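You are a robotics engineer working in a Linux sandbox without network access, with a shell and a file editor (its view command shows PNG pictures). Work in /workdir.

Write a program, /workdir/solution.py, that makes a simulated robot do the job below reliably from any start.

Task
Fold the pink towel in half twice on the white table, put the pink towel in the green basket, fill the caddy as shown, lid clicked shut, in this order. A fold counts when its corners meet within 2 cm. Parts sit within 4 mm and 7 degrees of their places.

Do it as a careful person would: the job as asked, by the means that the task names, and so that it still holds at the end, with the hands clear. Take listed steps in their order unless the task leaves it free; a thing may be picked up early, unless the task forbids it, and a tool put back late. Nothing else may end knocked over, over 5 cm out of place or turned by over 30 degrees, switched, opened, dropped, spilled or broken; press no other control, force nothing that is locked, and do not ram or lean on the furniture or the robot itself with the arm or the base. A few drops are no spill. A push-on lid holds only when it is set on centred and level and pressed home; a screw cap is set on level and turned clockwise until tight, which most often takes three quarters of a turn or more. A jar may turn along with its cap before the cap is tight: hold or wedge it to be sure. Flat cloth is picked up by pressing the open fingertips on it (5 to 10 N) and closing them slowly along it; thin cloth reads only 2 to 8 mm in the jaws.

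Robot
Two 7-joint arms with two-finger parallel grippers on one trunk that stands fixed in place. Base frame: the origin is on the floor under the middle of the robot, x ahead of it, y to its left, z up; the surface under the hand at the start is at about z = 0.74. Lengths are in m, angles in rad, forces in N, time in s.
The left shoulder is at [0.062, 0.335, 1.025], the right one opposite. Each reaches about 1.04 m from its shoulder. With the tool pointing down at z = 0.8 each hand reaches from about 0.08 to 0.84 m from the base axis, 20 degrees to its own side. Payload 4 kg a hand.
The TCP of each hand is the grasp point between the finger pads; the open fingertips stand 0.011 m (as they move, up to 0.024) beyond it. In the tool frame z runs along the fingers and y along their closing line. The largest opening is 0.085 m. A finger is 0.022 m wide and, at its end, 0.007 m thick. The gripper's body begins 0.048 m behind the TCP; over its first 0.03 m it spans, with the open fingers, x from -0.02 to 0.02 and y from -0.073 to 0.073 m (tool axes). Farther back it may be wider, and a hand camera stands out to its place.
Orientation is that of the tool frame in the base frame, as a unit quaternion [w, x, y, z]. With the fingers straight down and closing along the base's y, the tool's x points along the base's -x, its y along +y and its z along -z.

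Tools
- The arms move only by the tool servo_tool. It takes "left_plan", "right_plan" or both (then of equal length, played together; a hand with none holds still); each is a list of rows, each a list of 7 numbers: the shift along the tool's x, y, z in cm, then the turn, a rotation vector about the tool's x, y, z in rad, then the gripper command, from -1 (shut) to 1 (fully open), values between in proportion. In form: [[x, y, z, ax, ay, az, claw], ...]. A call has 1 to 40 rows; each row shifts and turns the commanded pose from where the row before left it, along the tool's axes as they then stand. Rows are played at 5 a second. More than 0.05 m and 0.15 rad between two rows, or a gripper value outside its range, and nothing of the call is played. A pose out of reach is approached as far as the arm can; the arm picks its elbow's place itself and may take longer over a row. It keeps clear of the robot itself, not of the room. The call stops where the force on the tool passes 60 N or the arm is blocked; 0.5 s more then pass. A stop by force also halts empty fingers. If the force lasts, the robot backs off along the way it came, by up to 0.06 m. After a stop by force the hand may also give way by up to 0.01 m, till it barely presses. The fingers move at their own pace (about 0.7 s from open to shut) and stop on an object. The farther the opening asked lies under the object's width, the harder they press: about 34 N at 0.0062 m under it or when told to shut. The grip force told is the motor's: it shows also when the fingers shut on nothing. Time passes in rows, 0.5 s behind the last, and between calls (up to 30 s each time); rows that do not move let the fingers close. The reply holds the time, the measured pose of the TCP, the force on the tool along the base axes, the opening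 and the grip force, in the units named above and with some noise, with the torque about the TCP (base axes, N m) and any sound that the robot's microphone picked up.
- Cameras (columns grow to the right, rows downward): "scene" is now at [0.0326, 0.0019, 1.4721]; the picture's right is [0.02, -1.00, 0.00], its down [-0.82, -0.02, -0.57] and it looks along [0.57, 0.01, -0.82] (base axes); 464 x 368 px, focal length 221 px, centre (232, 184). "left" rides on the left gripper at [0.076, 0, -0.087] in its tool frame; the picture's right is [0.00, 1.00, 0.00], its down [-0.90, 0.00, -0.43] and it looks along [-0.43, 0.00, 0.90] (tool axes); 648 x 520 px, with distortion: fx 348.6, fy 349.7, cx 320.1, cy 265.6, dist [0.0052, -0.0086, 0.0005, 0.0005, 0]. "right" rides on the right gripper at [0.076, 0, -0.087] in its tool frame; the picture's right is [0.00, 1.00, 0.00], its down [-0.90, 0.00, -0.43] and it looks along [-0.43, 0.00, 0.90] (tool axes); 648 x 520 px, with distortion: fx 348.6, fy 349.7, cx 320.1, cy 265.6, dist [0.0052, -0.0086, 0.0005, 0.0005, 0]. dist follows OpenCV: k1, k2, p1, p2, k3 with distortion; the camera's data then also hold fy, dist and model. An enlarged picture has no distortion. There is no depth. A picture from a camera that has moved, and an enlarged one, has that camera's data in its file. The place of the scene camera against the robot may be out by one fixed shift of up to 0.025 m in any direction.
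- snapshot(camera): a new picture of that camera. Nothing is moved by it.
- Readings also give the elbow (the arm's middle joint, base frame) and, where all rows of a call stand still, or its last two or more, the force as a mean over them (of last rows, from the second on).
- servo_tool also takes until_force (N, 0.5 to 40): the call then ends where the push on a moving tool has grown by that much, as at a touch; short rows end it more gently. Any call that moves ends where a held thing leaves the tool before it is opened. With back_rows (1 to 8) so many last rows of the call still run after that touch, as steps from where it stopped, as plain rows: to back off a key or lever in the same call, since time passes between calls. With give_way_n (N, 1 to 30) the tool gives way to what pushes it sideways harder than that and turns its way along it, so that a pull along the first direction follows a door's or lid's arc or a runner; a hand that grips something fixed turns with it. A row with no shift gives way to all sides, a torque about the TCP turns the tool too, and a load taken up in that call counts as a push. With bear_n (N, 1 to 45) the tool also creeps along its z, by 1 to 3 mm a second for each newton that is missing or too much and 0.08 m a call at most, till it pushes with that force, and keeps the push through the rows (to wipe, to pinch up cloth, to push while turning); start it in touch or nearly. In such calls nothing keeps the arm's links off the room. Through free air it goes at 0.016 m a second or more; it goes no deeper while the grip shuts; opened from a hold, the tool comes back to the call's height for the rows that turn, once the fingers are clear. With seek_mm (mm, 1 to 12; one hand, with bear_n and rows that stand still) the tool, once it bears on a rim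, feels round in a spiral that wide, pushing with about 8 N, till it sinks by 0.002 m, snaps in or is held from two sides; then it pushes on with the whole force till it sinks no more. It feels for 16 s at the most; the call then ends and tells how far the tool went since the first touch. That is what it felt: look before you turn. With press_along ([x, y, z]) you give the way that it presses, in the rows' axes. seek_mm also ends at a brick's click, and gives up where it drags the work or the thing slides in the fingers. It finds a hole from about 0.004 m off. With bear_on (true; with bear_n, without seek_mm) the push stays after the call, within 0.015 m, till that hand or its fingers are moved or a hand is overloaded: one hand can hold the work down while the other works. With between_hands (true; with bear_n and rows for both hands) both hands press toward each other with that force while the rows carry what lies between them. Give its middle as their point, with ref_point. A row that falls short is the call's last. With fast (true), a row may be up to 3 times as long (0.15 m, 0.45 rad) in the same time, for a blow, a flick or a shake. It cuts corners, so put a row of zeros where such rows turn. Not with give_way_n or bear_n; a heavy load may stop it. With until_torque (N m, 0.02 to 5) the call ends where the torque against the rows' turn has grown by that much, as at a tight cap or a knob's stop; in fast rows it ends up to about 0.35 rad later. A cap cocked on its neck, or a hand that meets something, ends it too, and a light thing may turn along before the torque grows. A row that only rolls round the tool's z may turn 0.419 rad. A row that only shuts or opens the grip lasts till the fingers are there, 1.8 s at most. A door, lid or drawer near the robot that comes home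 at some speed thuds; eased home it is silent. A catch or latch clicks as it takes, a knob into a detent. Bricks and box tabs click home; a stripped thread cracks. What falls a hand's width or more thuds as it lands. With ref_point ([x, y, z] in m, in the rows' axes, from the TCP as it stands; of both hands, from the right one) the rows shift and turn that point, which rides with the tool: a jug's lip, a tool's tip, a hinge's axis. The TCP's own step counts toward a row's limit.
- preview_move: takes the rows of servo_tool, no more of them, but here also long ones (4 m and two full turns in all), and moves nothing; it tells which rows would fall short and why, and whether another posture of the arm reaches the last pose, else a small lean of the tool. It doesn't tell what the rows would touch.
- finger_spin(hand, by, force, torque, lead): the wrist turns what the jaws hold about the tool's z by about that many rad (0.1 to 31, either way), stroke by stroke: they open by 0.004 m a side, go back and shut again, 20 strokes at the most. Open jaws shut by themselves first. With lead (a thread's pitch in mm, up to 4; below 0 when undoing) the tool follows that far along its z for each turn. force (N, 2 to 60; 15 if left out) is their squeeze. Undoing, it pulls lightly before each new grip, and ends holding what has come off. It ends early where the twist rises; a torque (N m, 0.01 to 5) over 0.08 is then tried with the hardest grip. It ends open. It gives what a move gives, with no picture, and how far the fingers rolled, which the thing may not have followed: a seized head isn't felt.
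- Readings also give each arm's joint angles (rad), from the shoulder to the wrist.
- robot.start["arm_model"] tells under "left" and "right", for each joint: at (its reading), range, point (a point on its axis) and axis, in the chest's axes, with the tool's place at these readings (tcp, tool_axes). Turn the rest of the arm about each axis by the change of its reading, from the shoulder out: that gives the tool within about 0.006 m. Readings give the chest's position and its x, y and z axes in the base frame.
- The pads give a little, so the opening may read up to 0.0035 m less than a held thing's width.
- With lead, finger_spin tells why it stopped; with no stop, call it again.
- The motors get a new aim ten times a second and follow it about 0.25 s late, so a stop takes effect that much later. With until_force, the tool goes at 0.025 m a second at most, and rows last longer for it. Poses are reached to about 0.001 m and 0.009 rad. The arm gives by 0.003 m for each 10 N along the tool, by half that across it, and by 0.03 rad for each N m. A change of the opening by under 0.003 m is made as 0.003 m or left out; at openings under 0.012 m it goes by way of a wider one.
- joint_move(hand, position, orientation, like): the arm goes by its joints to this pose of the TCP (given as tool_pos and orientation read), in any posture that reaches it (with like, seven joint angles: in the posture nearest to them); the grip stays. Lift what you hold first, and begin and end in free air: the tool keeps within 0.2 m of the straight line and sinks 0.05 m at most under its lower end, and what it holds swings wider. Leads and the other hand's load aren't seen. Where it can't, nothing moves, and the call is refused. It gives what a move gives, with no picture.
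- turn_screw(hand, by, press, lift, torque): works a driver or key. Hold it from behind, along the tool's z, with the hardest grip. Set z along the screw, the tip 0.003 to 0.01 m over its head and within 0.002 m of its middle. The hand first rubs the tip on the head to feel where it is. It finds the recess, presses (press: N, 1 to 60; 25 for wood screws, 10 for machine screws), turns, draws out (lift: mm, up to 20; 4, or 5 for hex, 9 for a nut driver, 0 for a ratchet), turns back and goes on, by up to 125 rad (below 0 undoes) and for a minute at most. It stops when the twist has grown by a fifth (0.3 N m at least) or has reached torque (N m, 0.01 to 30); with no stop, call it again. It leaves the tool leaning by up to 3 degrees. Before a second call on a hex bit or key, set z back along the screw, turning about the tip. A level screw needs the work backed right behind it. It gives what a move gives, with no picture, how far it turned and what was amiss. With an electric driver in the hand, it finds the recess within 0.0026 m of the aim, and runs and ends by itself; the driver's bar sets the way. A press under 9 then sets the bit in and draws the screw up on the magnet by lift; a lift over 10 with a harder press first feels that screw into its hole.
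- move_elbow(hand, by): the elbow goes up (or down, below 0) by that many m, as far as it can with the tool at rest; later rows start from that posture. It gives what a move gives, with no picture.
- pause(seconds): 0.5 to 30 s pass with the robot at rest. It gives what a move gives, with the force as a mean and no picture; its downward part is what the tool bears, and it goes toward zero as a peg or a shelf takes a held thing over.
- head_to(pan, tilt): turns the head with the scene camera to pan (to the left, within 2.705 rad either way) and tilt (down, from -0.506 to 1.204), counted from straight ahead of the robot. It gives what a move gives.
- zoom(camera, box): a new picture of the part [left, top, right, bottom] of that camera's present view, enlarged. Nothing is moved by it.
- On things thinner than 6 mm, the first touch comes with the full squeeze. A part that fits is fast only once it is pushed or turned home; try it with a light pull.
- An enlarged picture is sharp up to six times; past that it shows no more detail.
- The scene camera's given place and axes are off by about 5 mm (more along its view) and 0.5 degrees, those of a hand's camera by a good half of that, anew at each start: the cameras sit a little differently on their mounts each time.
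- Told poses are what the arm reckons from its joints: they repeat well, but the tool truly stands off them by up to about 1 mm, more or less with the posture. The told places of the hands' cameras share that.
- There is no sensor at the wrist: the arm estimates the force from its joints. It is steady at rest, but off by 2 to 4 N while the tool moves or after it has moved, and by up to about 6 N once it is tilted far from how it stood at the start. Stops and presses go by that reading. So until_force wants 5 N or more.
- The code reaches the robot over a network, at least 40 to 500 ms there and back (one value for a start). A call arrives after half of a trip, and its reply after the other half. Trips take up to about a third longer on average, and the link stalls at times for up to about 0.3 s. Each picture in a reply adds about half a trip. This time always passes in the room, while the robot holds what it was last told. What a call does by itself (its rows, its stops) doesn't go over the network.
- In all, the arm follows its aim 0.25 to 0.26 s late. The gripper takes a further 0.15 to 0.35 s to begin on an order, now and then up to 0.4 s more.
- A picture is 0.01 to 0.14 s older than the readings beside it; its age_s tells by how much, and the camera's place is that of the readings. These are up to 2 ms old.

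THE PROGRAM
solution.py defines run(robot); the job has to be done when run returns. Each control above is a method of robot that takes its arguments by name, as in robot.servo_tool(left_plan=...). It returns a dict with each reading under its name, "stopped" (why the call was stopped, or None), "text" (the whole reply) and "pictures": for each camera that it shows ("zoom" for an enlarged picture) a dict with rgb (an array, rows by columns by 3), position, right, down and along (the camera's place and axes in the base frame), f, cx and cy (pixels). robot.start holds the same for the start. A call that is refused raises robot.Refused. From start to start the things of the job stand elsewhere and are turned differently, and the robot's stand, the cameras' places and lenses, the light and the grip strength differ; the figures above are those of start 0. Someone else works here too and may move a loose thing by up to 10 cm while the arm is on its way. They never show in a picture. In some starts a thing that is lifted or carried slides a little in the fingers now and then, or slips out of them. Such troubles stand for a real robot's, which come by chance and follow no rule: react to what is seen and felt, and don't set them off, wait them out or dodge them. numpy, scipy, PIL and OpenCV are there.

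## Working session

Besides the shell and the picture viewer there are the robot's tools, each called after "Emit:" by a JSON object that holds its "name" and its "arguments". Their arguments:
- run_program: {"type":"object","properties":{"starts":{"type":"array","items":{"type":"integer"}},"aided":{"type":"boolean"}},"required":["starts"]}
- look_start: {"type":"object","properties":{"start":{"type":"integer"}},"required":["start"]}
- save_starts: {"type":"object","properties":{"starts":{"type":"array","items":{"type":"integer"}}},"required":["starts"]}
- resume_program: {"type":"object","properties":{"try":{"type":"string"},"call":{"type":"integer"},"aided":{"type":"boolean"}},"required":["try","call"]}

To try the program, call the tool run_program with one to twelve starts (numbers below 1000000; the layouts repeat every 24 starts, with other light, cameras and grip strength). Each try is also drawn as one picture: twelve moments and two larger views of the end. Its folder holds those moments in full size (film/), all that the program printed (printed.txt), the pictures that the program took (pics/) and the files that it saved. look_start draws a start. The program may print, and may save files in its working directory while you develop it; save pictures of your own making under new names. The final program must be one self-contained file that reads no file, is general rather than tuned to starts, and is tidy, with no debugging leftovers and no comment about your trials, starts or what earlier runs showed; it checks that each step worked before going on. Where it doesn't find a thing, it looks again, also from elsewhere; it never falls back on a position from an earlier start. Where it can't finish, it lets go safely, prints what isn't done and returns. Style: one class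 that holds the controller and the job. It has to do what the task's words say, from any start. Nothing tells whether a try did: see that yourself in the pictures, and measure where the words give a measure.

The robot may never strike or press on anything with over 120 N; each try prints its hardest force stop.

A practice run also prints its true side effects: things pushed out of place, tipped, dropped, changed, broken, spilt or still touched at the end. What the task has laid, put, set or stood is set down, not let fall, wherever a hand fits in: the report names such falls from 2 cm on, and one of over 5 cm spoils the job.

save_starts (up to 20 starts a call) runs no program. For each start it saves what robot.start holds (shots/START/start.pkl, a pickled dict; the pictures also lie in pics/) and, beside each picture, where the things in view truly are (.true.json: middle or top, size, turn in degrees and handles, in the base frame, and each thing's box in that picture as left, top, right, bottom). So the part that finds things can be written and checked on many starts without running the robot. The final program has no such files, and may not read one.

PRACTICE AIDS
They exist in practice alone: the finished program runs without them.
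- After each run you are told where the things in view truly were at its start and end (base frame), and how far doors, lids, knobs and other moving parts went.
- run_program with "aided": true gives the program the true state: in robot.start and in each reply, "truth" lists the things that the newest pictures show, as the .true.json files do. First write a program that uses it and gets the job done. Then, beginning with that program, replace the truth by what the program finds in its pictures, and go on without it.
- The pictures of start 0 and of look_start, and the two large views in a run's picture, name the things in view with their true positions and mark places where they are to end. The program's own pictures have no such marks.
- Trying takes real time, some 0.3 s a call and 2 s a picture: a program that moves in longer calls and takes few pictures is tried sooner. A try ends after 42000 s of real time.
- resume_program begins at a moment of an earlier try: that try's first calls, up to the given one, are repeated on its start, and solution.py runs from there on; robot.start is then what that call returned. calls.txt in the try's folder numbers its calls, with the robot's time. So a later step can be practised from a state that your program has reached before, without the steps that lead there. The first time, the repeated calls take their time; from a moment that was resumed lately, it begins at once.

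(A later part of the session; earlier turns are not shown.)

```bash
cd /workdir && cat src/a_head.py src/b1_view.py src/b2_things.py src/b3_see.py src/b4_cloth.py
```

```text
"""Folds the pink towel twice, puts it into the green basket and fills the wash caddy."""
import itertools
import math
import re
from types import SimpleNamespace

import cv2
import numpy as np
from scipy import ndimage, optimize
from scipy.spatial.transform import Rotation

HANDS = ("left", "right")
OTHER = {"left": "right", "right": "left"}
SIDE = {"left": 1.0, "right": -1.0}
UP = np.array([0.0, 0.0, 1.0])

# The robot.
FULL_OPENING = 0.085
WRIST_TO_TCP = 0.3095
UPPER_ARM = 0.4208
FOREARM = 0.3143
WRIST_SPAN = (0.25, 0.715)
WRIST_BEND = 1.98
WRIST_ROLL = 2.85
CAMERA_PLACE = np.array([0.076, 0.0, -0.087])
TRAVEL_Z = 0.99


def unit(v):
    v = np.asarray(v, float)
    return v / max(np.linalg.norm(v), 1e-12)


def wrap(angle, period=2 * math.pi):
    return (angle + period / 2) % period - period / 2


def heading(v):
    return math.atan2(v[1], v[0])


def way(angle):
    return np.array([math.cos(angle), math.sin(angle)])


def across(v):
    return np.array([-v[1], v[0]])


def at(xy, z):
    return np.array([xy[0], xy[1], z], float)


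def turn(vector):
    return Rotation.from_rotvec(vector).as_matrix()


def turn_vector(matrix):
    return Rotation.from_matrix(matrix).as_rotvec()


def tool_axes(yaw, lean=(0.0, 0.0)):
    """A downward tool whose camera stands out towards yaw; lean swings the fingers that way (rad)."""
    return turn([lean[1], -lean[0], 0]) @ turn([0, 0, yaw]) @ np.diag([1.0, -1.0, -1.0])


def yaw_and_lean(axes):
    lean = unit(axes[:2, 2]) * math.acos(np.clip(-axes[2, 2], -1, 1))
    return heading((turn([-lean[1], lean[0], 0]) @ axes)[:, 0]), lean


def claw(opening):
    return float(np.clip(2 * opening / FULL_OPENING - 1, -1, 1))


def camera_axes(picture):
    return np.array([picture["right"], picture["down"], picture["along"]], float)


def lens(picture):
    matrix = np.array([[picture["f"], 0, picture["cx"]], [0, picture.get("fy", picture["f"]), picture["cy"]], [0, 0, 1]])
    return matrix, np.array(picture.get("dist", [0.0] * 5), float)


def project(picture, points):
    """Pixels of points of the base frame; what lies behind the camera falls far outside the picture."""
    local = (np.asarray(points, float) - picture["position"]) @ camera_axes(picture).T
    matrix, (k1, k2, p1, p2, k3) = lens(picture)
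    x, y = (np.clip(local[..., i] / np.maximum(local[..., 2], 1e-4), -2, 2) for i in (0, 1))
    r2 = x * x + y * y
    radial = 1 + r2 * (k1 + r2 * (k2 + r2 * k3))
    x, y = (x * radial + 2 * p1 * x * y + p2 * (r2 + 2 * x * x), y * radial + p1 * (r2 + 2 * y * y) + 2 * p2 * x * y)
    pixels = np.stack([x * matrix[0, 0] + matrix[0, 2], y * matrix[1, 1] + matrix[1, 2]], -1)
    pixels[(local[..., 2] < 0.01) | (r2 > 3)] = -1e4
    return pixels


def rays(picture, pixels):
    flat = cv2.undistortPoints(np.asarray(pixels, float).reshape(-1, 1, 2), *lens(picture)).reshape(-1, 2)
    return np.column_stack([flat, np.ones(len(flat))]) @ camera_axes(picture)


def on_plane(picture, pixels, z):
    lines = rays(picture, pixels)
    return picture["position"] + lines * ((z - picture["position"][2]) / np.minimum(lines[:, 2], -1e-3))[:, None]


def sample(image, pixels, outside=0):
    """The image's values at pixels (rows by columns by 2)."""
    pixels = np.asarray(pixels, np.float32)
    return cv2.remap(image, pixels[..., 0], pixels[..., 1], cv2.INTER_LINEAR, borderValue=(outside,) * 3)


def loft(rings):
    """Points round a convex body, from rings of (height, half length, half width, corner radius)."""
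    angles = np.radians([quarter + step for quarter in (0, 90, 180, 270) for step in (0, 15, 30, 45, 60, 75, 90)])
    signs = np.repeat([[1, 1], [-1, 1], [-1, -1], [1, -1]], 7, axis=0)
    return np.vstack([np.column_stack([signs * [x - r, y - r] + r * np.column_stack([np.cos(angles), np.sin(angles)]),
                                       np.full(len(angles), z)]) for z, x, y, r in rings])


def rounded_box(x, y, height, r):
    edge = [(0, r), (0.3 * r, 0.3 * r), (r, 0)]
    return loft([(z, x - inset, y - inset, r - inset) for rise, inset in edge for z in (rise, height - rise)])


def skin(thing):
    """Points close together all round a thing."""
    return np.vstack([np.linspace(piece, np.roll(piece, -1, 0), 12).reshape(-1, 3) for piece in thing.pieces])


def caddy_edges():
    """The edges of the caddy's top: points, the way from the top over the edge, and whether a hole lies there."""
    found = []
    for middle, half, hole in (((0, 0), CADDY[:2] / 2, 0), (PARTS["dish"].place, (0.0435, 0.0292), 0),
                               (PARTS["comb"].place, (0.0152, 0.0042), 1)):
        for side in (np.array([1, 0]), np.array([0, 1]), np.array([-1, 0]), np.array([0, -1])):
            length = abs(across(side) @ half) - 0.002
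            for s in np.linspace(-length, length, int(length / (0.0015 if hole else 0.003)) + 1):
                found.append([*(middle + side * half + s * across(side)), CADDY[2], *(-side if hole else side), hole])
    for key, radius in (("mug", 0.0266), ("tube", 0.0162), ("brush", 0.0081)):
        for angle in np.linspace(0, 2 * math.pi, 14 + int(700 * radius), endpoint=False):
            found.append([*(PARTS[key].place + radius * way(angle)), CADDY[2], *-way(angle), 1])
    found = np.array(found)
    return found[:, :3], np.column_stack([found[:, 3:5], np.zeros(len(found))]), found[:, 5] > 0


# Colours: the range of hue (degrees) and of saturation.
COLOURS = {"blue": (205, 226, 0.50, 2), "light blue": (172, 217, 0.17, 0.52), "yellow": (38, 66, 0.24, 2),
           "red": (-8, 10, 0.38, 2), "green": (95, 175, 0.22, 2), "brown": (7, 30, 0.22, 0.66),
           "orange": (14, 46, 0.36, 2), "pink": (-42, -7, 0.2, 0.7)}

# The parts in the leaflet's order, each in its own frame with the origin under its foot. pieces: convex bodies;
# core: points inside its coloured portion; cover: the share of its outline that has its colour; turns: the turns that
# leave it the same (0: all); place: where it goes in the caddy's frame; rim and seat: the heights over the table at
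# which its foot goes in and comes to rest; grip: the height of the fingertips over its foot, and its width there;
# facing: the camera's heading against it; nestle: the side of its hole against which it is stood, if it can't stand.
PARTS = {
    "dish": SimpleNamespace(
        name="soap dish", colour="blue", cover=1.0, turns=2, place=np.array([-0.0717, 0.0]),
        rim=0.036, seat=0.030, grip=0.0085, width=0.056, facing=0.0, nestle=0,
        pieces=[np.vstack([rounded_box(0.0422, 0.0277, 0.0135, 0.003), loft([(0.0195, 0.0394, 0.0249, 0.001)])])],
        core=[(x, y, 0.012) for x in (-0.036, -0.012, 0.012, 0.036) for y in (-0.022, 0, 0.022)]),
    "soap": SimpleNamespace(
        name="soap", colour="yellow", cover=1.0, turns=2, place=np.array([-0.0717, 0.0]),
        rim=0.0495, seat=0.034, grip=0.0165, width=0.04, facing=0.0, nestle=0,
        pieces=[rounded_box(0.034, 0.02, 0.027, 0.006)],
        core=[(x, y, 0.018) for x in (-0.029, 0, 0.029) for y in (-0.016, 0, 0.016)]),
    "lid": SimpleNamespace(
        name="lid", colour="light blue", cover=1.0, turns=2, place=np.array([-0.0717, 0.0]),
        rim=0.0495, seat=0.044, grip=0.005, width=0.056, facing=0.0, nestle=0,
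        pieces=[rounded_box(0.0425, 0.028, 0.023, 0.0035)],
        core=[(x, y, 0.018) for x in (-0.037, -0.012, 0.012, 0.037) for y in (-0.023, 0, 0.023)]),
    "mug": SimpleNamespace(
        name="mug", colour="red", cover=1.0, turns=0, place=np.array([0.0092, 0.0]),
        rim=0.036, seat=0.006, grip=0.055, width=0.056, facing=0.0, nestle=0,
        pieces=[loft([(z, r, r, r) for z, r in ((0, 0.022), (0.003, 0.0245), (0.088, 0.0285))])],
        core=[(*(0.021 * way(k * math.pi / 3)), z) for k in range(6) for z in (0.012, 0.078)]),
    "tube": SimpleNamespace(
        name="toothpaste", colour="green", cover=0.3, turns=2, place=np.array([0.0642, 0.0]),
        rim=0.036, seat=0.006, grip=0.092, width=0.011, facing=0.0, nestle=0,
        pieces=[loft([(0, 0.0135, 0.0118, 0.011), (0.002, 0.015, 0.0132, 0.0125), (0.022, 0.015, 0.0132, 0.0125),
                      (0.043, 0.016, 0.0122, 0.0122), (0.061, 0.0175, 0.0104, 0.0104), (0.124, 0.0225, 0.001, 0.001)])],
        core=[(*(0.011 * way(k * math.pi / 2)), z) for k in range(4) for z in (0.008, 0.052)]
        + [(x, 0, 0.121) for x in (-0.018, -0.006, 0.006, 0.018)]),
    "comb": SimpleNamespace(
        name="comb", colour="brown", cover=0.8, turns=1, place=np.array([0.103, 0.020]),
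        rim=0.036, seat=0.006, grip=0.117, width=0.006, facing=math.pi, nestle=1,
        pieces=[rounded_box(0.014, 0.003, 0.15, 0.002)],
        core=[(x, 0, z) for x in (-0.01, 0, 0.01) for z in (0.045, 0.08, 0.11, 0.143)]),
    "brush": SimpleNamespace(
        name="toothbrush", colour="orange", cover=0.9, turns=1, place=np.array([0.1033, -0.018]),
        rim=0.036, seat=0.006, grip=0.146, width=0.011, facing=math.pi / 2, nestle=-1,
        pieces=[loft([(z, r, r, r) for z, r in ((0, 0.004), (0.004, 0.0065), (0.092, 0.0065), (0.126, 0.0028))]),
                loft([(z, 0.0028, 0.0028, 0.0028) for z in (0.126, 0.151)]),
                rounded_box(0.0054, 0.0028, 0.027, 0.002) + [0, 0, 0.151]],
        core=[(0, 0, z) for z in (0.05, 0.065, 0.08, 0.095, 0.11, 0.13, 0.145)]),
}
THINGS = {**PARTS, "caddy": SimpleNamespace(name="caddy", turns=2, grip=0.008, width=0.078, facing=0.0,
                                            pieces=[rounded_box(0.124, 0.039, 0.036, 0.001)])}
TABLE_Z = 0.74
TRAY_Z = 0.744
TRAY = np.array([0.24, 0.30])
DISH_ON_TRAY = np.array([-0.054, -0.095])
RIM_Z = 0.78
CLOTH_Z = 0.744
TOWEL = np.array([0.34, 0.255])
CADDY = np.array([0.248, 0.078, 0.036])
CADDY_EDGES = caddy_edges()

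# Ways to take a corner of the towel: how far from its tip, with what opening, how deep and how leant the fingers
# come down, and the height at which its outline lies.
GRABS = {
    "first": SimpleNamespace(bite=0.02, width=0.045, depth=0.7405, level=CLOTH_Z, leans={"left": 0.0}),
    "top": SimpleNamespace(bite=0.0, width=0.05, depth=0.745, level=CLOTH_Z, leans={"left": 0.0}),
    "single": SimpleNamespace(bite=0.016, width=0.058, depth=0.738, level=CLOTH_Z, leans={"left": 0.15, "right": 0.15}),
    "double": SimpleNamespace(bite=0.019, width=0.068, depth=0.738, level=0.747, leans={"left": 0.0, "right": 0.3}),
    "stack": SimpleNamespace(bite=0.024, width=0.08, depth=0.738, level=0.752, leans={"left": 0.15}),
}
LANE_MARGINS = (0.042, 0.022)
HELD_GAP = 0.0013
FOLD_INSET = 0.01
FOLD_SKEW = 0.01
UNROLLED_LENGTH = 0.083


def remounted(picture, mount):
    """The picture with its camera shifted and turned, in the camera's own axes."""
    axes = camera_axes(picture)
    right, down, along = turn(mount[3:]) @ axes
    return {**picture, "position": picture["position"] + mount[:3] @ axes, "right": right, "down": down, "along": along}


def prepared(picture):
    """The picture, smoothed and with the light's colour taken out, and with nothing hidden yet."""
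    raw = cv2.GaussianBlur(picture["rgb"].astype(np.float32), (0, 0), 0.8)
    some = raw[::4, ::4].reshape(-1, 3)
    grey = some[(some.max(1) > 70) & (some.max(1) < 250) & (some.min(1) > 0.68 * some.max(1))]
    cast = np.median(grey / grey.mean(1, keepdims=True), 0) if len(grey) > 100 else np.ones(3)
    burnt = np.clip((raw - 235) / 18, 0, 1)
    balanced = np.minimum(raw / cast + burnt * np.maximum(raw - raw / cast, 0), 255).astype(np.float32)
    return {**picture, "position": np.array(picture["position"], float), "smooth": raw, "tints": {},
            "hsv": cv2.cvtColor(balanced / 255, cv2.COLOR_RGB2HSV), "open": np.ones(raw.shape[:2], np.float32)}


def tint(picture, colour):
    """How surely each pixel has a colour, from 0 to 1."""
    if colour not in picture["tints"]:
        first, last, palest, deepest = COLOURS[colour]
        hue, saturation, value = np.moveaxis(picture["hsv"], 2, 0)
        off = np.abs(wrap(hue - (first + last) / 2, 360)) - (last - first) / 2
        palest = palest * (1 - 0.55 * np.clip((value - 0.94) / 0.05, 0, 1))
        margin = np.minimum.reduce([-off / 5, (saturation - palest) / 0.08, (deepest - saturation) / 0.08,
                                    (saturation * value - 0.035) / 0.03])
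        picture["tints"][colour] = np.clip(0.5 + margin, 0, 1).astype(np.float32)
    return picture["tints"][colour]


def placed(pose, points):
    return pose[0] + np.asarray(points, float) @ pose[1].T


def composed(pose, other):
    return placed(pose, other[0]), pose[1] @ other[1]


def inverse(pose):
    return -pose[0] @ pose[1], pose[1].T


def standing(xy, z, yaw):
    return at(xy, z), turn([0, 0, yaw])


def shadow(picture, bodies, margin=0):
    """The pixels that convex bodies (points of the base frame) cover."""
    mask = np.zeros(picture["open"].shape, np.uint8)
    for body in bodies:
        pixels = project(picture, body)
        pixels = pixels[pixels[:, 0] > -5000]
        if len(pixels) > 2:
            hull = cv2.convexHull(np.round(pixels * 8).astype(np.int32))
            cv2.fillConvexPoly(mask, hull, 1, shift=3)
            if margin:
                cv2.polylines(mask, [hull], True, 1, 2 * margin, shift=3)
    return mask > 0


def hidden(picture, bodies, margin=4):
    return {**picture, "open": picture["open"] * ~shadow(picture, bodies, margin)}


def fingertip(opening):
    """How far the fingertips stand beyond the TCP."""
    return 0.011 + 0.92 * (math.sqrt(0.05714 ** 2 - (opening / 2 - 0.0049) ** 2) - 0.04304)


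def block(xs, ys, zs):
    return np.array([(x, y, z) for x in xs for y in ys for z in zs], float)


def fingers(opening):
    """The gripper as convex bodies in the tool frame."""
    inner, tip = opening / 2, fingertip(opening)
    bodies = [block((-0.02, 0.02), (-0.04, 0.04), (-0.11, -0.069))]
    for side in (1, -1):
        bodies.append(block((-0.0115, 0.0115), (side * inner, side * (inner + 0.0145)), (tip - 0.04, tip)))
        bodies.append(np.vstack([block((-0.014, 0.014), (side * inner, side * (inner + 0.03)), [tip - 0.045]),
                                 block((-0.02, 0.02), (side * 0.006, side * 0.075), [-0.085]),
                                 block((-0.014, 0.014), [side * (inner + 0.038)], [tip - 0.07])]))
    return bodies


def lattice(middle, half, cell):
    """The points of a level grid; its first index runs along x."""
    steps = [np.arange(-h, h + cell / 2, cell) for h in np.broadcast_to(half, 2)]
    return np.stack(np.meshgrid(middle[0] + steps[0], middle[1] + steps[1], indexing="ij"), -1)


def laid_out(picture, image, grid, z):
    """An image's values where the grid's points lie at a height."""
    return sample(image, project(picture, np.dstack([grid, np.full(grid.shape[:2], z)])))


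def best_votes(grid, yaws, ballots, count):
    """The best places and yaws; ballots(yaw) gives maps over the grid, each with the offset at which it is read."""
    cell = grid[1, 0, 0] - grid[0, 0, 0]
    rows, columns = grid.shape[:2]
    best, best_yaw = np.full((rows, columns), -np.inf), np.zeros((rows, columns))
< truncated lines 330-343 >
...here(np.linalg.norm(grid - grid[peak], axis=2) < 0.025, 0, best)
    return found


def strongest_steps(picture, pixels, normals, reach, weigh):
    """For each pixel, how far along its normal the picture has an edge, and whether it has one at all."""
    steps = np.arange(-reach - 3, reach + 3.1, 0.5)
    lines = pixels[:, None] + steps[:, None] * normals[:, None]
    values = sample(picture["smooth"], lines)
    slope = np.linalg.norm(np.gradient(values, axis=1), axis=2)
    seen = ndimage.minimum_filter1d(sample(picture["open"], lines), 9, axis=1) > 0.99
    score = weigh(lines, values, slope) * seen * (slope >= ndimage.maximum_filter1d(slope, 3, axis=1))
    peak = 6 + np.argmax((score * np.exp(-0.7 * (steps / reach) ** 2))[:, 6:-6], axis=1)
    index = np.arange(len(pixels))
    before, here, after = (slope[index, peak + k] for k in (-1, 0, 1))
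    fraction = np.clip((after - before) / np.maximum(2 * (2 * here - before - after), 1e-6), -0.5, 0.5)
    return steps[peak] + 0.5 * fraction, score[index, peak] > 1, seen[:, len(steps) // 2]


def part_matches(part, picture, pose, reach):
    """Points on the part's outline, their normals in the picture, and where the picture has that edge."""
    points, normals = [], []
    for piece in part.pieces:
        pixels = project(picture, placed(pose, piece))
        ring = cv2.convexHull(pixels.astype(np.float32), returnPoints=False)[:, 0]
        sides = np.roll(pixels[ring], -1, 0) - pixels[ring]
        lengths = np.linalg.norm(sides, axis=1)
        ends = np.cumsum(lengths)
        along = np.linspace(0, ends[-1], int(np.clip(ends[-1] / 4, 12, 160)), endpoint=False)
        side = np.minimum(np.searchsorted(ends, along, side="right"), len(ring) - 1)
        share = ((ends[side] - along) / np.maximum(lengths[side], 1e-6))[:, None]
        points.append(share * piece[ring[side]] + (1 - share) * piece[np.roll(ring, -1)[side]])
        normals.append(sides[side, ::-1] * [1, -1] / np.maximum(lengths[side, None], 1e-6))
    points, normals = np.vstack(points), np.vstack(normals)
    pixels = project(picture, placed(pose, points))

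    def weigh(lines, values, slope):
        own = sample(tint(picture, part.colour), lines)
        return slope * np.clip(np.roll(own, 4, 1) - np.roll(own, -5, 1) - 0.25, 0, 1)

    off, found, seen = strongest_steps(picture, pixels, normals, reach, weigh)
    free = placed(pose, points)[:, 2] > (TABLE_Z + 0.046) * abs(part.nestle)
    return points, normals, pixels + off[:, None] * normals, found & free, seen & free


def caddy_matches(picture, pose, reach):
    """Points on the edges of the caddy's top, their normals in the picture, and where the picture has that edge."""
    points, ways, hole = CADDY_EDGES
    pixels = project(picture, placed(pose, points))
    sides = project(picture, placed(pose, points + 0.001 * np.cross(UP, ways))) - pixels
    normals = sides[:, ::-1] * [-1, 1] / np.maximum(np.linalg.norm(sides, axis=1, keepdims=True), 1e-6)

    def weigh(lines, values, slope):
        light = np.log(values.mean(2) + 20)
        fall = np.roll(light, 2, 1) - np.roll(light, -2, 1)
        _, saturation, value = np.moveaxis(sample(picture["hsv"], lines), 2, 0)
        plain = ndimage.maximum_filter1d(saturation * np.minimum(value / 0.4, 1), 11, axis=1) < 0.3
        return plain * np.sqrt(np.clip(np.where(hole[:, None], fall, np.abs(fall)) / 0.03, 0, 9))

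    off, found, seen = strongest_steps(picture, pixels, normals, reach, weigh)
    return points, normals, pixels + off[:, None] * normals, found, seen


def fitted(pictures, matches, pose, doubt, pivot=None, mount_doubt=(0,) * 6, reaches=(10, 6, 3, 3)):
    """Moves a body till its edges lie on those of the pictures.

    doubt is how far the body may be off in each of three shifts and three turns about the pivot (a pose), and
    mount_doubt the same for the camera on its mount. Gives the pose, the mount, the share of the edge points in
    view that fit, and their number.
    """
    centre, frame = pivot or (pose[0], np.eye(3))
    doubt = np.array([*doubt, *mount_doubt], float)
    free = doubt > 0

    def guess(values):
        change = np.zeros(12)
        change[free] = values * doubt[free]
        swing = turn(frame @ change[3:6])
        return ((centre + frame @ change[:3] + swing @ (pose[0] - centre), swing @ pose[1]), change[6:],
                [remounted(picture, change[6:]) for picture in pictures] if free[6:].any() else pictures)

    def misses(values, edges):
        moved, _, views = guess(values)
        return np.concatenate([np.sum((project(view, placed(moved, points[found])) - pixels[found]) * normals[found], 1)
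                               for view, (points, normals, pixels, found, _) in zip(views, edges)])

    values = np.zeros(free.sum())
    for reach in reaches:
        moved, _, views = guess(values)
        edges = [matches(view, moved, reach) for view in views]
        for _ in range(4):
            miss = misses(values, edges)
            slopes = np.column_stack([(misses(values + 0.01 * step, edges) - miss) / 0.01 for step in np.eye(len(values))])
            weighted = slopes.T * 0.5 / (1 + (miss / (0.25 * reach)) ** 2)
            values = values - np.linalg.solve(weighted @ slopes + np.eye(len(values)), weighted @ miss + values)
    good = int(np.sum(np.abs(misses(values, edges)) < 1.3))
    return (*guess(values)[:2], good / max(sum(edge[4].sum() for edge in edges), 1), good)


def part_fit(part, pictures, pose, doubt, **options):
    return fitted(pictures, lambda *arguments: part_matches(part, *arguments), pose, doubt, **options)


def likeness(part, pictures, pose):
    """How much more of the part's colour lies within its outline than just outside of it, from 0 to about 1."""
    inside, outside, area, rim = 0.0, 0.0, 0.0, 0.0
    for picture in pictures:
        bodies = [placed(pose, piece) for piece in part.pieces]
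        body = shadow(picture, bodies) * picture["open"]
        ring = (shadow(picture, bodies, 7) & ~shadow(picture, bodies, 2)) * picture["open"]
        own = tint(picture, part.colour)
        inside, outside = inside + np.sum(body * own), outside + np.sum(ring * own)
        area, rim = area + body.sum(), rim + ring.sum()
    return min(inside / max(area, 150) / part.cover, 1.1) - 2 * outside / max(rim, 1)


def find_part(part, pictures, middle, half, foot=TRAY_Z, rest=np.eye(3)):
    """The pose of a part that stands (or rests as given) near a place, and how well the pictures bear it out."""
    core = np.array(part.core) @ rest.T
    grid = lattice(middle, np.add(half, np.abs(core[:, :2]).max() + 0.01), 0.003)
    maps = {}
    for z in np.unique(core[:, 2].round(3)):
        seen = sum(laid_out(picture, picture["open"], grid, foot + z) for picture in pictures)
        own = sum(laid_out(picture, tint(picture, part.colour) * picture["open"], grid, foot + z) for picture in pictures)
        maps[z] = cv2.GaussianBlur((own / (seen + 0.3)).astype(np.float32), (0, 0), 0.7)
    span = 2 * math.pi if rest[2, 2] < 0.5 else math.pi * (part.turns > 0 and part is not PARTS["brush"])

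    def ballots(yaw):
        return [(maps[point[2].round(3)], point) for point in core @ turn([0, 0, yaw]).T]

    sway = 0.02 if part.turns == 1 else 0.0
    found = [(None, 0.0)]
    for xy, yaw, votes in best_votes(grid, np.arange(0, span + 0.01, math.pi / 18), ballots, 4):
        if votes > 0.15 * len(core):
            pose = part_fit(part, pictures, (at(xy, foot), turn([0, 0, yaw]) @ rest),
                            (0.004, 0.004, 0.002, sway, sway, 0.2 * (span > 0)), reaches=(8, 5, 3))[0]
            found.append((pose, likeness(part, pictures, pose)))
    return max(found, key=lambda candidate: candidate[1])


def find_caddy(pictures, middle, half, filled=()):
    """The pose of the caddy near a place, the share of its edge points in view that fit, and their number."""
    grid = lattice(middle, np.add(half, 0.13), 0.0025)
    falls = np.zeros((16, *grid.shape[:2]), np.float32)
    for picture in pictures:
        light = cv2.GaussianBlur(laid_out(picture, np.log(picture["smooth"].mean(2) + 20), grid, TABLE_Z + CADDY[2]),
                                 (0, 0), 0.6)
        plain = picture["open"] * (picture["hsv"][..., 1] * np.minimum(picture["hsv"][..., 2] / 0.4, 1) < 0.3)
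        plain = cv2.erode(laid_out(picture, plain.astype(np.float32), grid, TABLE_Z + CADDY[2]), np.ones((3, 3))) > 0.9
        along_x, along_y = np.gradient(-light)
        strength = plain * np.minimum(np.hypot(along_x, along_y) / 0.05, 1)
        for k in range(16):
            falls[k] += strength * np.maximum(np.cos(np.arctan2(along_y, along_x) - k * math.pi / 8), 0) ** 8
    falls = np.array([cv2.dilate(fall, np.ones((3, 3))) for fall in falls / len(pictures)])
    either = 0.5 * np.maximum(falls, np.roll(falls, 8, 0))
    contents = [(8 * np.mean([laid_out(picture, tint(picture, part.colour), grid, TABLE_Z + part.seat + z)
                              for picture in pictures], 0) / len(part.core), at(part.place, 0) + [x, y, 0])
                for part in (PARTS[key] for key in filled) for x, y, z in part.core]
    points, ways, hole = (values[::2] for values in CADDY_EDGES)

    def ballots(yaw):
        swing = turn([0, 0, yaw])
        bins = np.round((np.arctan2(ways[:, 1], ways[:, 0]) + yaw) * 8 / math.pi).astype(int) % 16
        return ([((falls if deep else either)[k], swing @ point) for point, k, deep in zip(points, bins, hole)]
                + [(image, swing @ point) for image, point in contents])

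    found = []
    for xy, yaw, _ in best_votes(grid, np.radians(np.arange(0, 360, 3)), ballots, 3):
        pose = standing(xy, TABLE_Z, yaw)
        found.append(caddy_fit(pictures, pose, filled))
    return max(found, key=lambda candidate: candidate[1] * candidate[2])


def seated(part, caddy):
    return placed(caddy, at(part.place, part.seat)), caddy[1]


def caddy_fit(pictures, pose, filled=(), reaches=(8, 5, 3, 3)):
    contents = [placed(seated(PARTS[key], pose), piece) for key in filled for piece in PARTS[key].pieces]
    pose, _, share, count = fitted([hidden(picture, contents) for picture in pictures], caddy_matches, pose,
                                   (0.005, 0.005, 0.0015, 0, 0, 0.05), reaches=reaches)
    return pose, share, count


def patches(picture, colour, middle, half, z, cell=0.001):
    """The outlines of a colour's patches on a level, largest first, each with whether its points are true edges."""
    grid = lattice(middle, half, cell)
    mask = cv2.GaussianBlur(laid_out(picture, tint(picture, colour), grid, z), (0, 0), 0.001 / cell) > 0.5
    seen = cv2.erode(np.uint8(laid_out(picture, picture["open"], grid, z) > 0.99), np.ones((5, 5)), borderValue=0)
    disc = cv2.getStructuringElement(cv2.MORPH_ELLIPSE, (int(0.004 / cell) | 1,) * 2)
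    mask = cv2.morphologyEx(cv2.morphologyEx(np.uint8(mask), cv2.MORPH_CLOSE, disc), cv2.MORPH_OPEN, disc)
    rings = sorted(cv2.findContours(mask, cv2.RETR_EXTERNAL, cv2.CHAIN_APPROX_NONE)[0], key=cv2.contourArea, reverse=True)
    return [(grid[ring[:, 0, 1], ring[:, 0, 0]], seen[ring[:, 0, 1], ring[:, 0, 0]] > 0)
            for ring in rings if cv2.contourArea(ring) * cell ** 2 > 0.001]


def area(outline):
    return cv2.contourArea(np.float32(outline))


def bounding_box(outline):
    """The middle of the smallest rectangle round an outline, its size along about x and about y, and its yaw."""
    corners = cv2.boxPoints(cv2.minAreaRect(np.float32(outline * 1000))) / 1000
    yaw = wrap(heading(corners[1] - corners[0]), math.pi / 2)
    return corners.mean(0).astype(float), np.ptp(corners @ turn([0, 0, yaw])[:2, :2], axis=0), yaw


def corners_of(outline, seen, arm=0.036):
    """An outline's outer corners: the tip, the way inward, the angle, and how far its sides are from straight."""
    run = np.concatenate([[0], np.cumsum(np.linalg.norm(np.diff(outline[::3], axis=0), axis=1))])
    along = np.arange(0, run[-1], 0.002)
    points = np.column_stack([np.interp(along, run, values) for values in outline[::3].T])
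    seen = np.interp(along, run, seen[::3]) > 0.99
    count = int(arm / 0.002)
    before, after = np.roll(points, count, 0) - points, np.roll(points, -count, 0) - points
    sense = np.sign(cv2.contourArea(np.float32(points), True))
    angles = np.arctan2(sense * (after[:, 0] * before[:, 1] - after[:, 1] * before[:, 0]),
                        np.sum(before * after, 1)) % (2 * math.pi)
    found = []
    for i in np.flatnonzero((angles <= ndimage.minimum_filter1d(angles, count | 1, mode="wrap")) & (angles < 2.4)):
        if not seen[(i + np.arange(-count * 2 // 3, count * 2 // 3)) % len(points)].all():
            continue
        sides = [points[(i + k * np.arange(3, count + 1)) % len(points)] for k in (-1, 1)]
        middles = [side.mean(0) for side in sides]
        ways = [np.linalg.svd(side - middle)[2][0] for side, middle in zip(sides, middles)]
        ways = [line * np.sign(line @ (middle - points[i])) for line, middle in zip(ways, middles)]
        tip = middles[0] + ways[0] * np.linalg.lstsq(np.column_stack([ways[0], -ways[1]]), middles[1] - middles[0],
                                                     rcond=None)[0][0]
        blunt = np.linalg.norm(tip - points[i])
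        found.append(SimpleNamespace(
            tip=points[i] + unit(tip - points[i]) * min(blunt, 0.004), inward=unit(ways[0] + ways[1]),
            angle=math.acos(np.clip(ways[0] @ ways[1], -1, 1)),
            flaw=max(np.std((side - middle) @ across(line)) for side, middle, line in zip(sides, middles, ways))
            + 0.2 * max(blunt - 0.004, 0)))
    return found


def towel_in(picture, middle, half, z=CLOTH_Z):
    """The towel's outline near a place and its corners."""
    found = patches(picture, "pink", middle, half, z)
    found = [patch for patch in found if area(patch[0]) > 0.2 * area(found[0][0])]
    return (found[0][0] if found else None), [corner for patch in found for corner in corners_of(*patch)]


def strayed(corner, corners, reach, otherwise):
    """How far from where it was expected a corner lies among those that were seen."""
    return min((other.tip - corner.tip for other in corners if other.inward @ corner.inward > 0.9
                and math.dist(other.tip, corner.tip) < reach), key=np.linalg.norm, default=otherwise)


def crease(picture, start, end):
    """How plainly a line shows on the cloth between two places, as the edge of an upper layer does."""
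    side = across(unit(end - start))
    strip = np.linspace(start, end, 30)[:, None] + np.arange(-0.02, 0.02, 0.001)[:, None] * side
    light = laid_out(picture, np.log(picture["smooth"].mean(2) + 20), strip, CLOTH_Z + 0.005)
    cloth = ndimage.minimum_filter1d(laid_out(picture, tint(picture, "pink"), strip, CLOTH_Z + 0.005), 7) > 0.5
    return np.median(np.max(cloth * ndimage.gaussian_filter(light, (1, 1.2), order=(0, 2)), 1))
```

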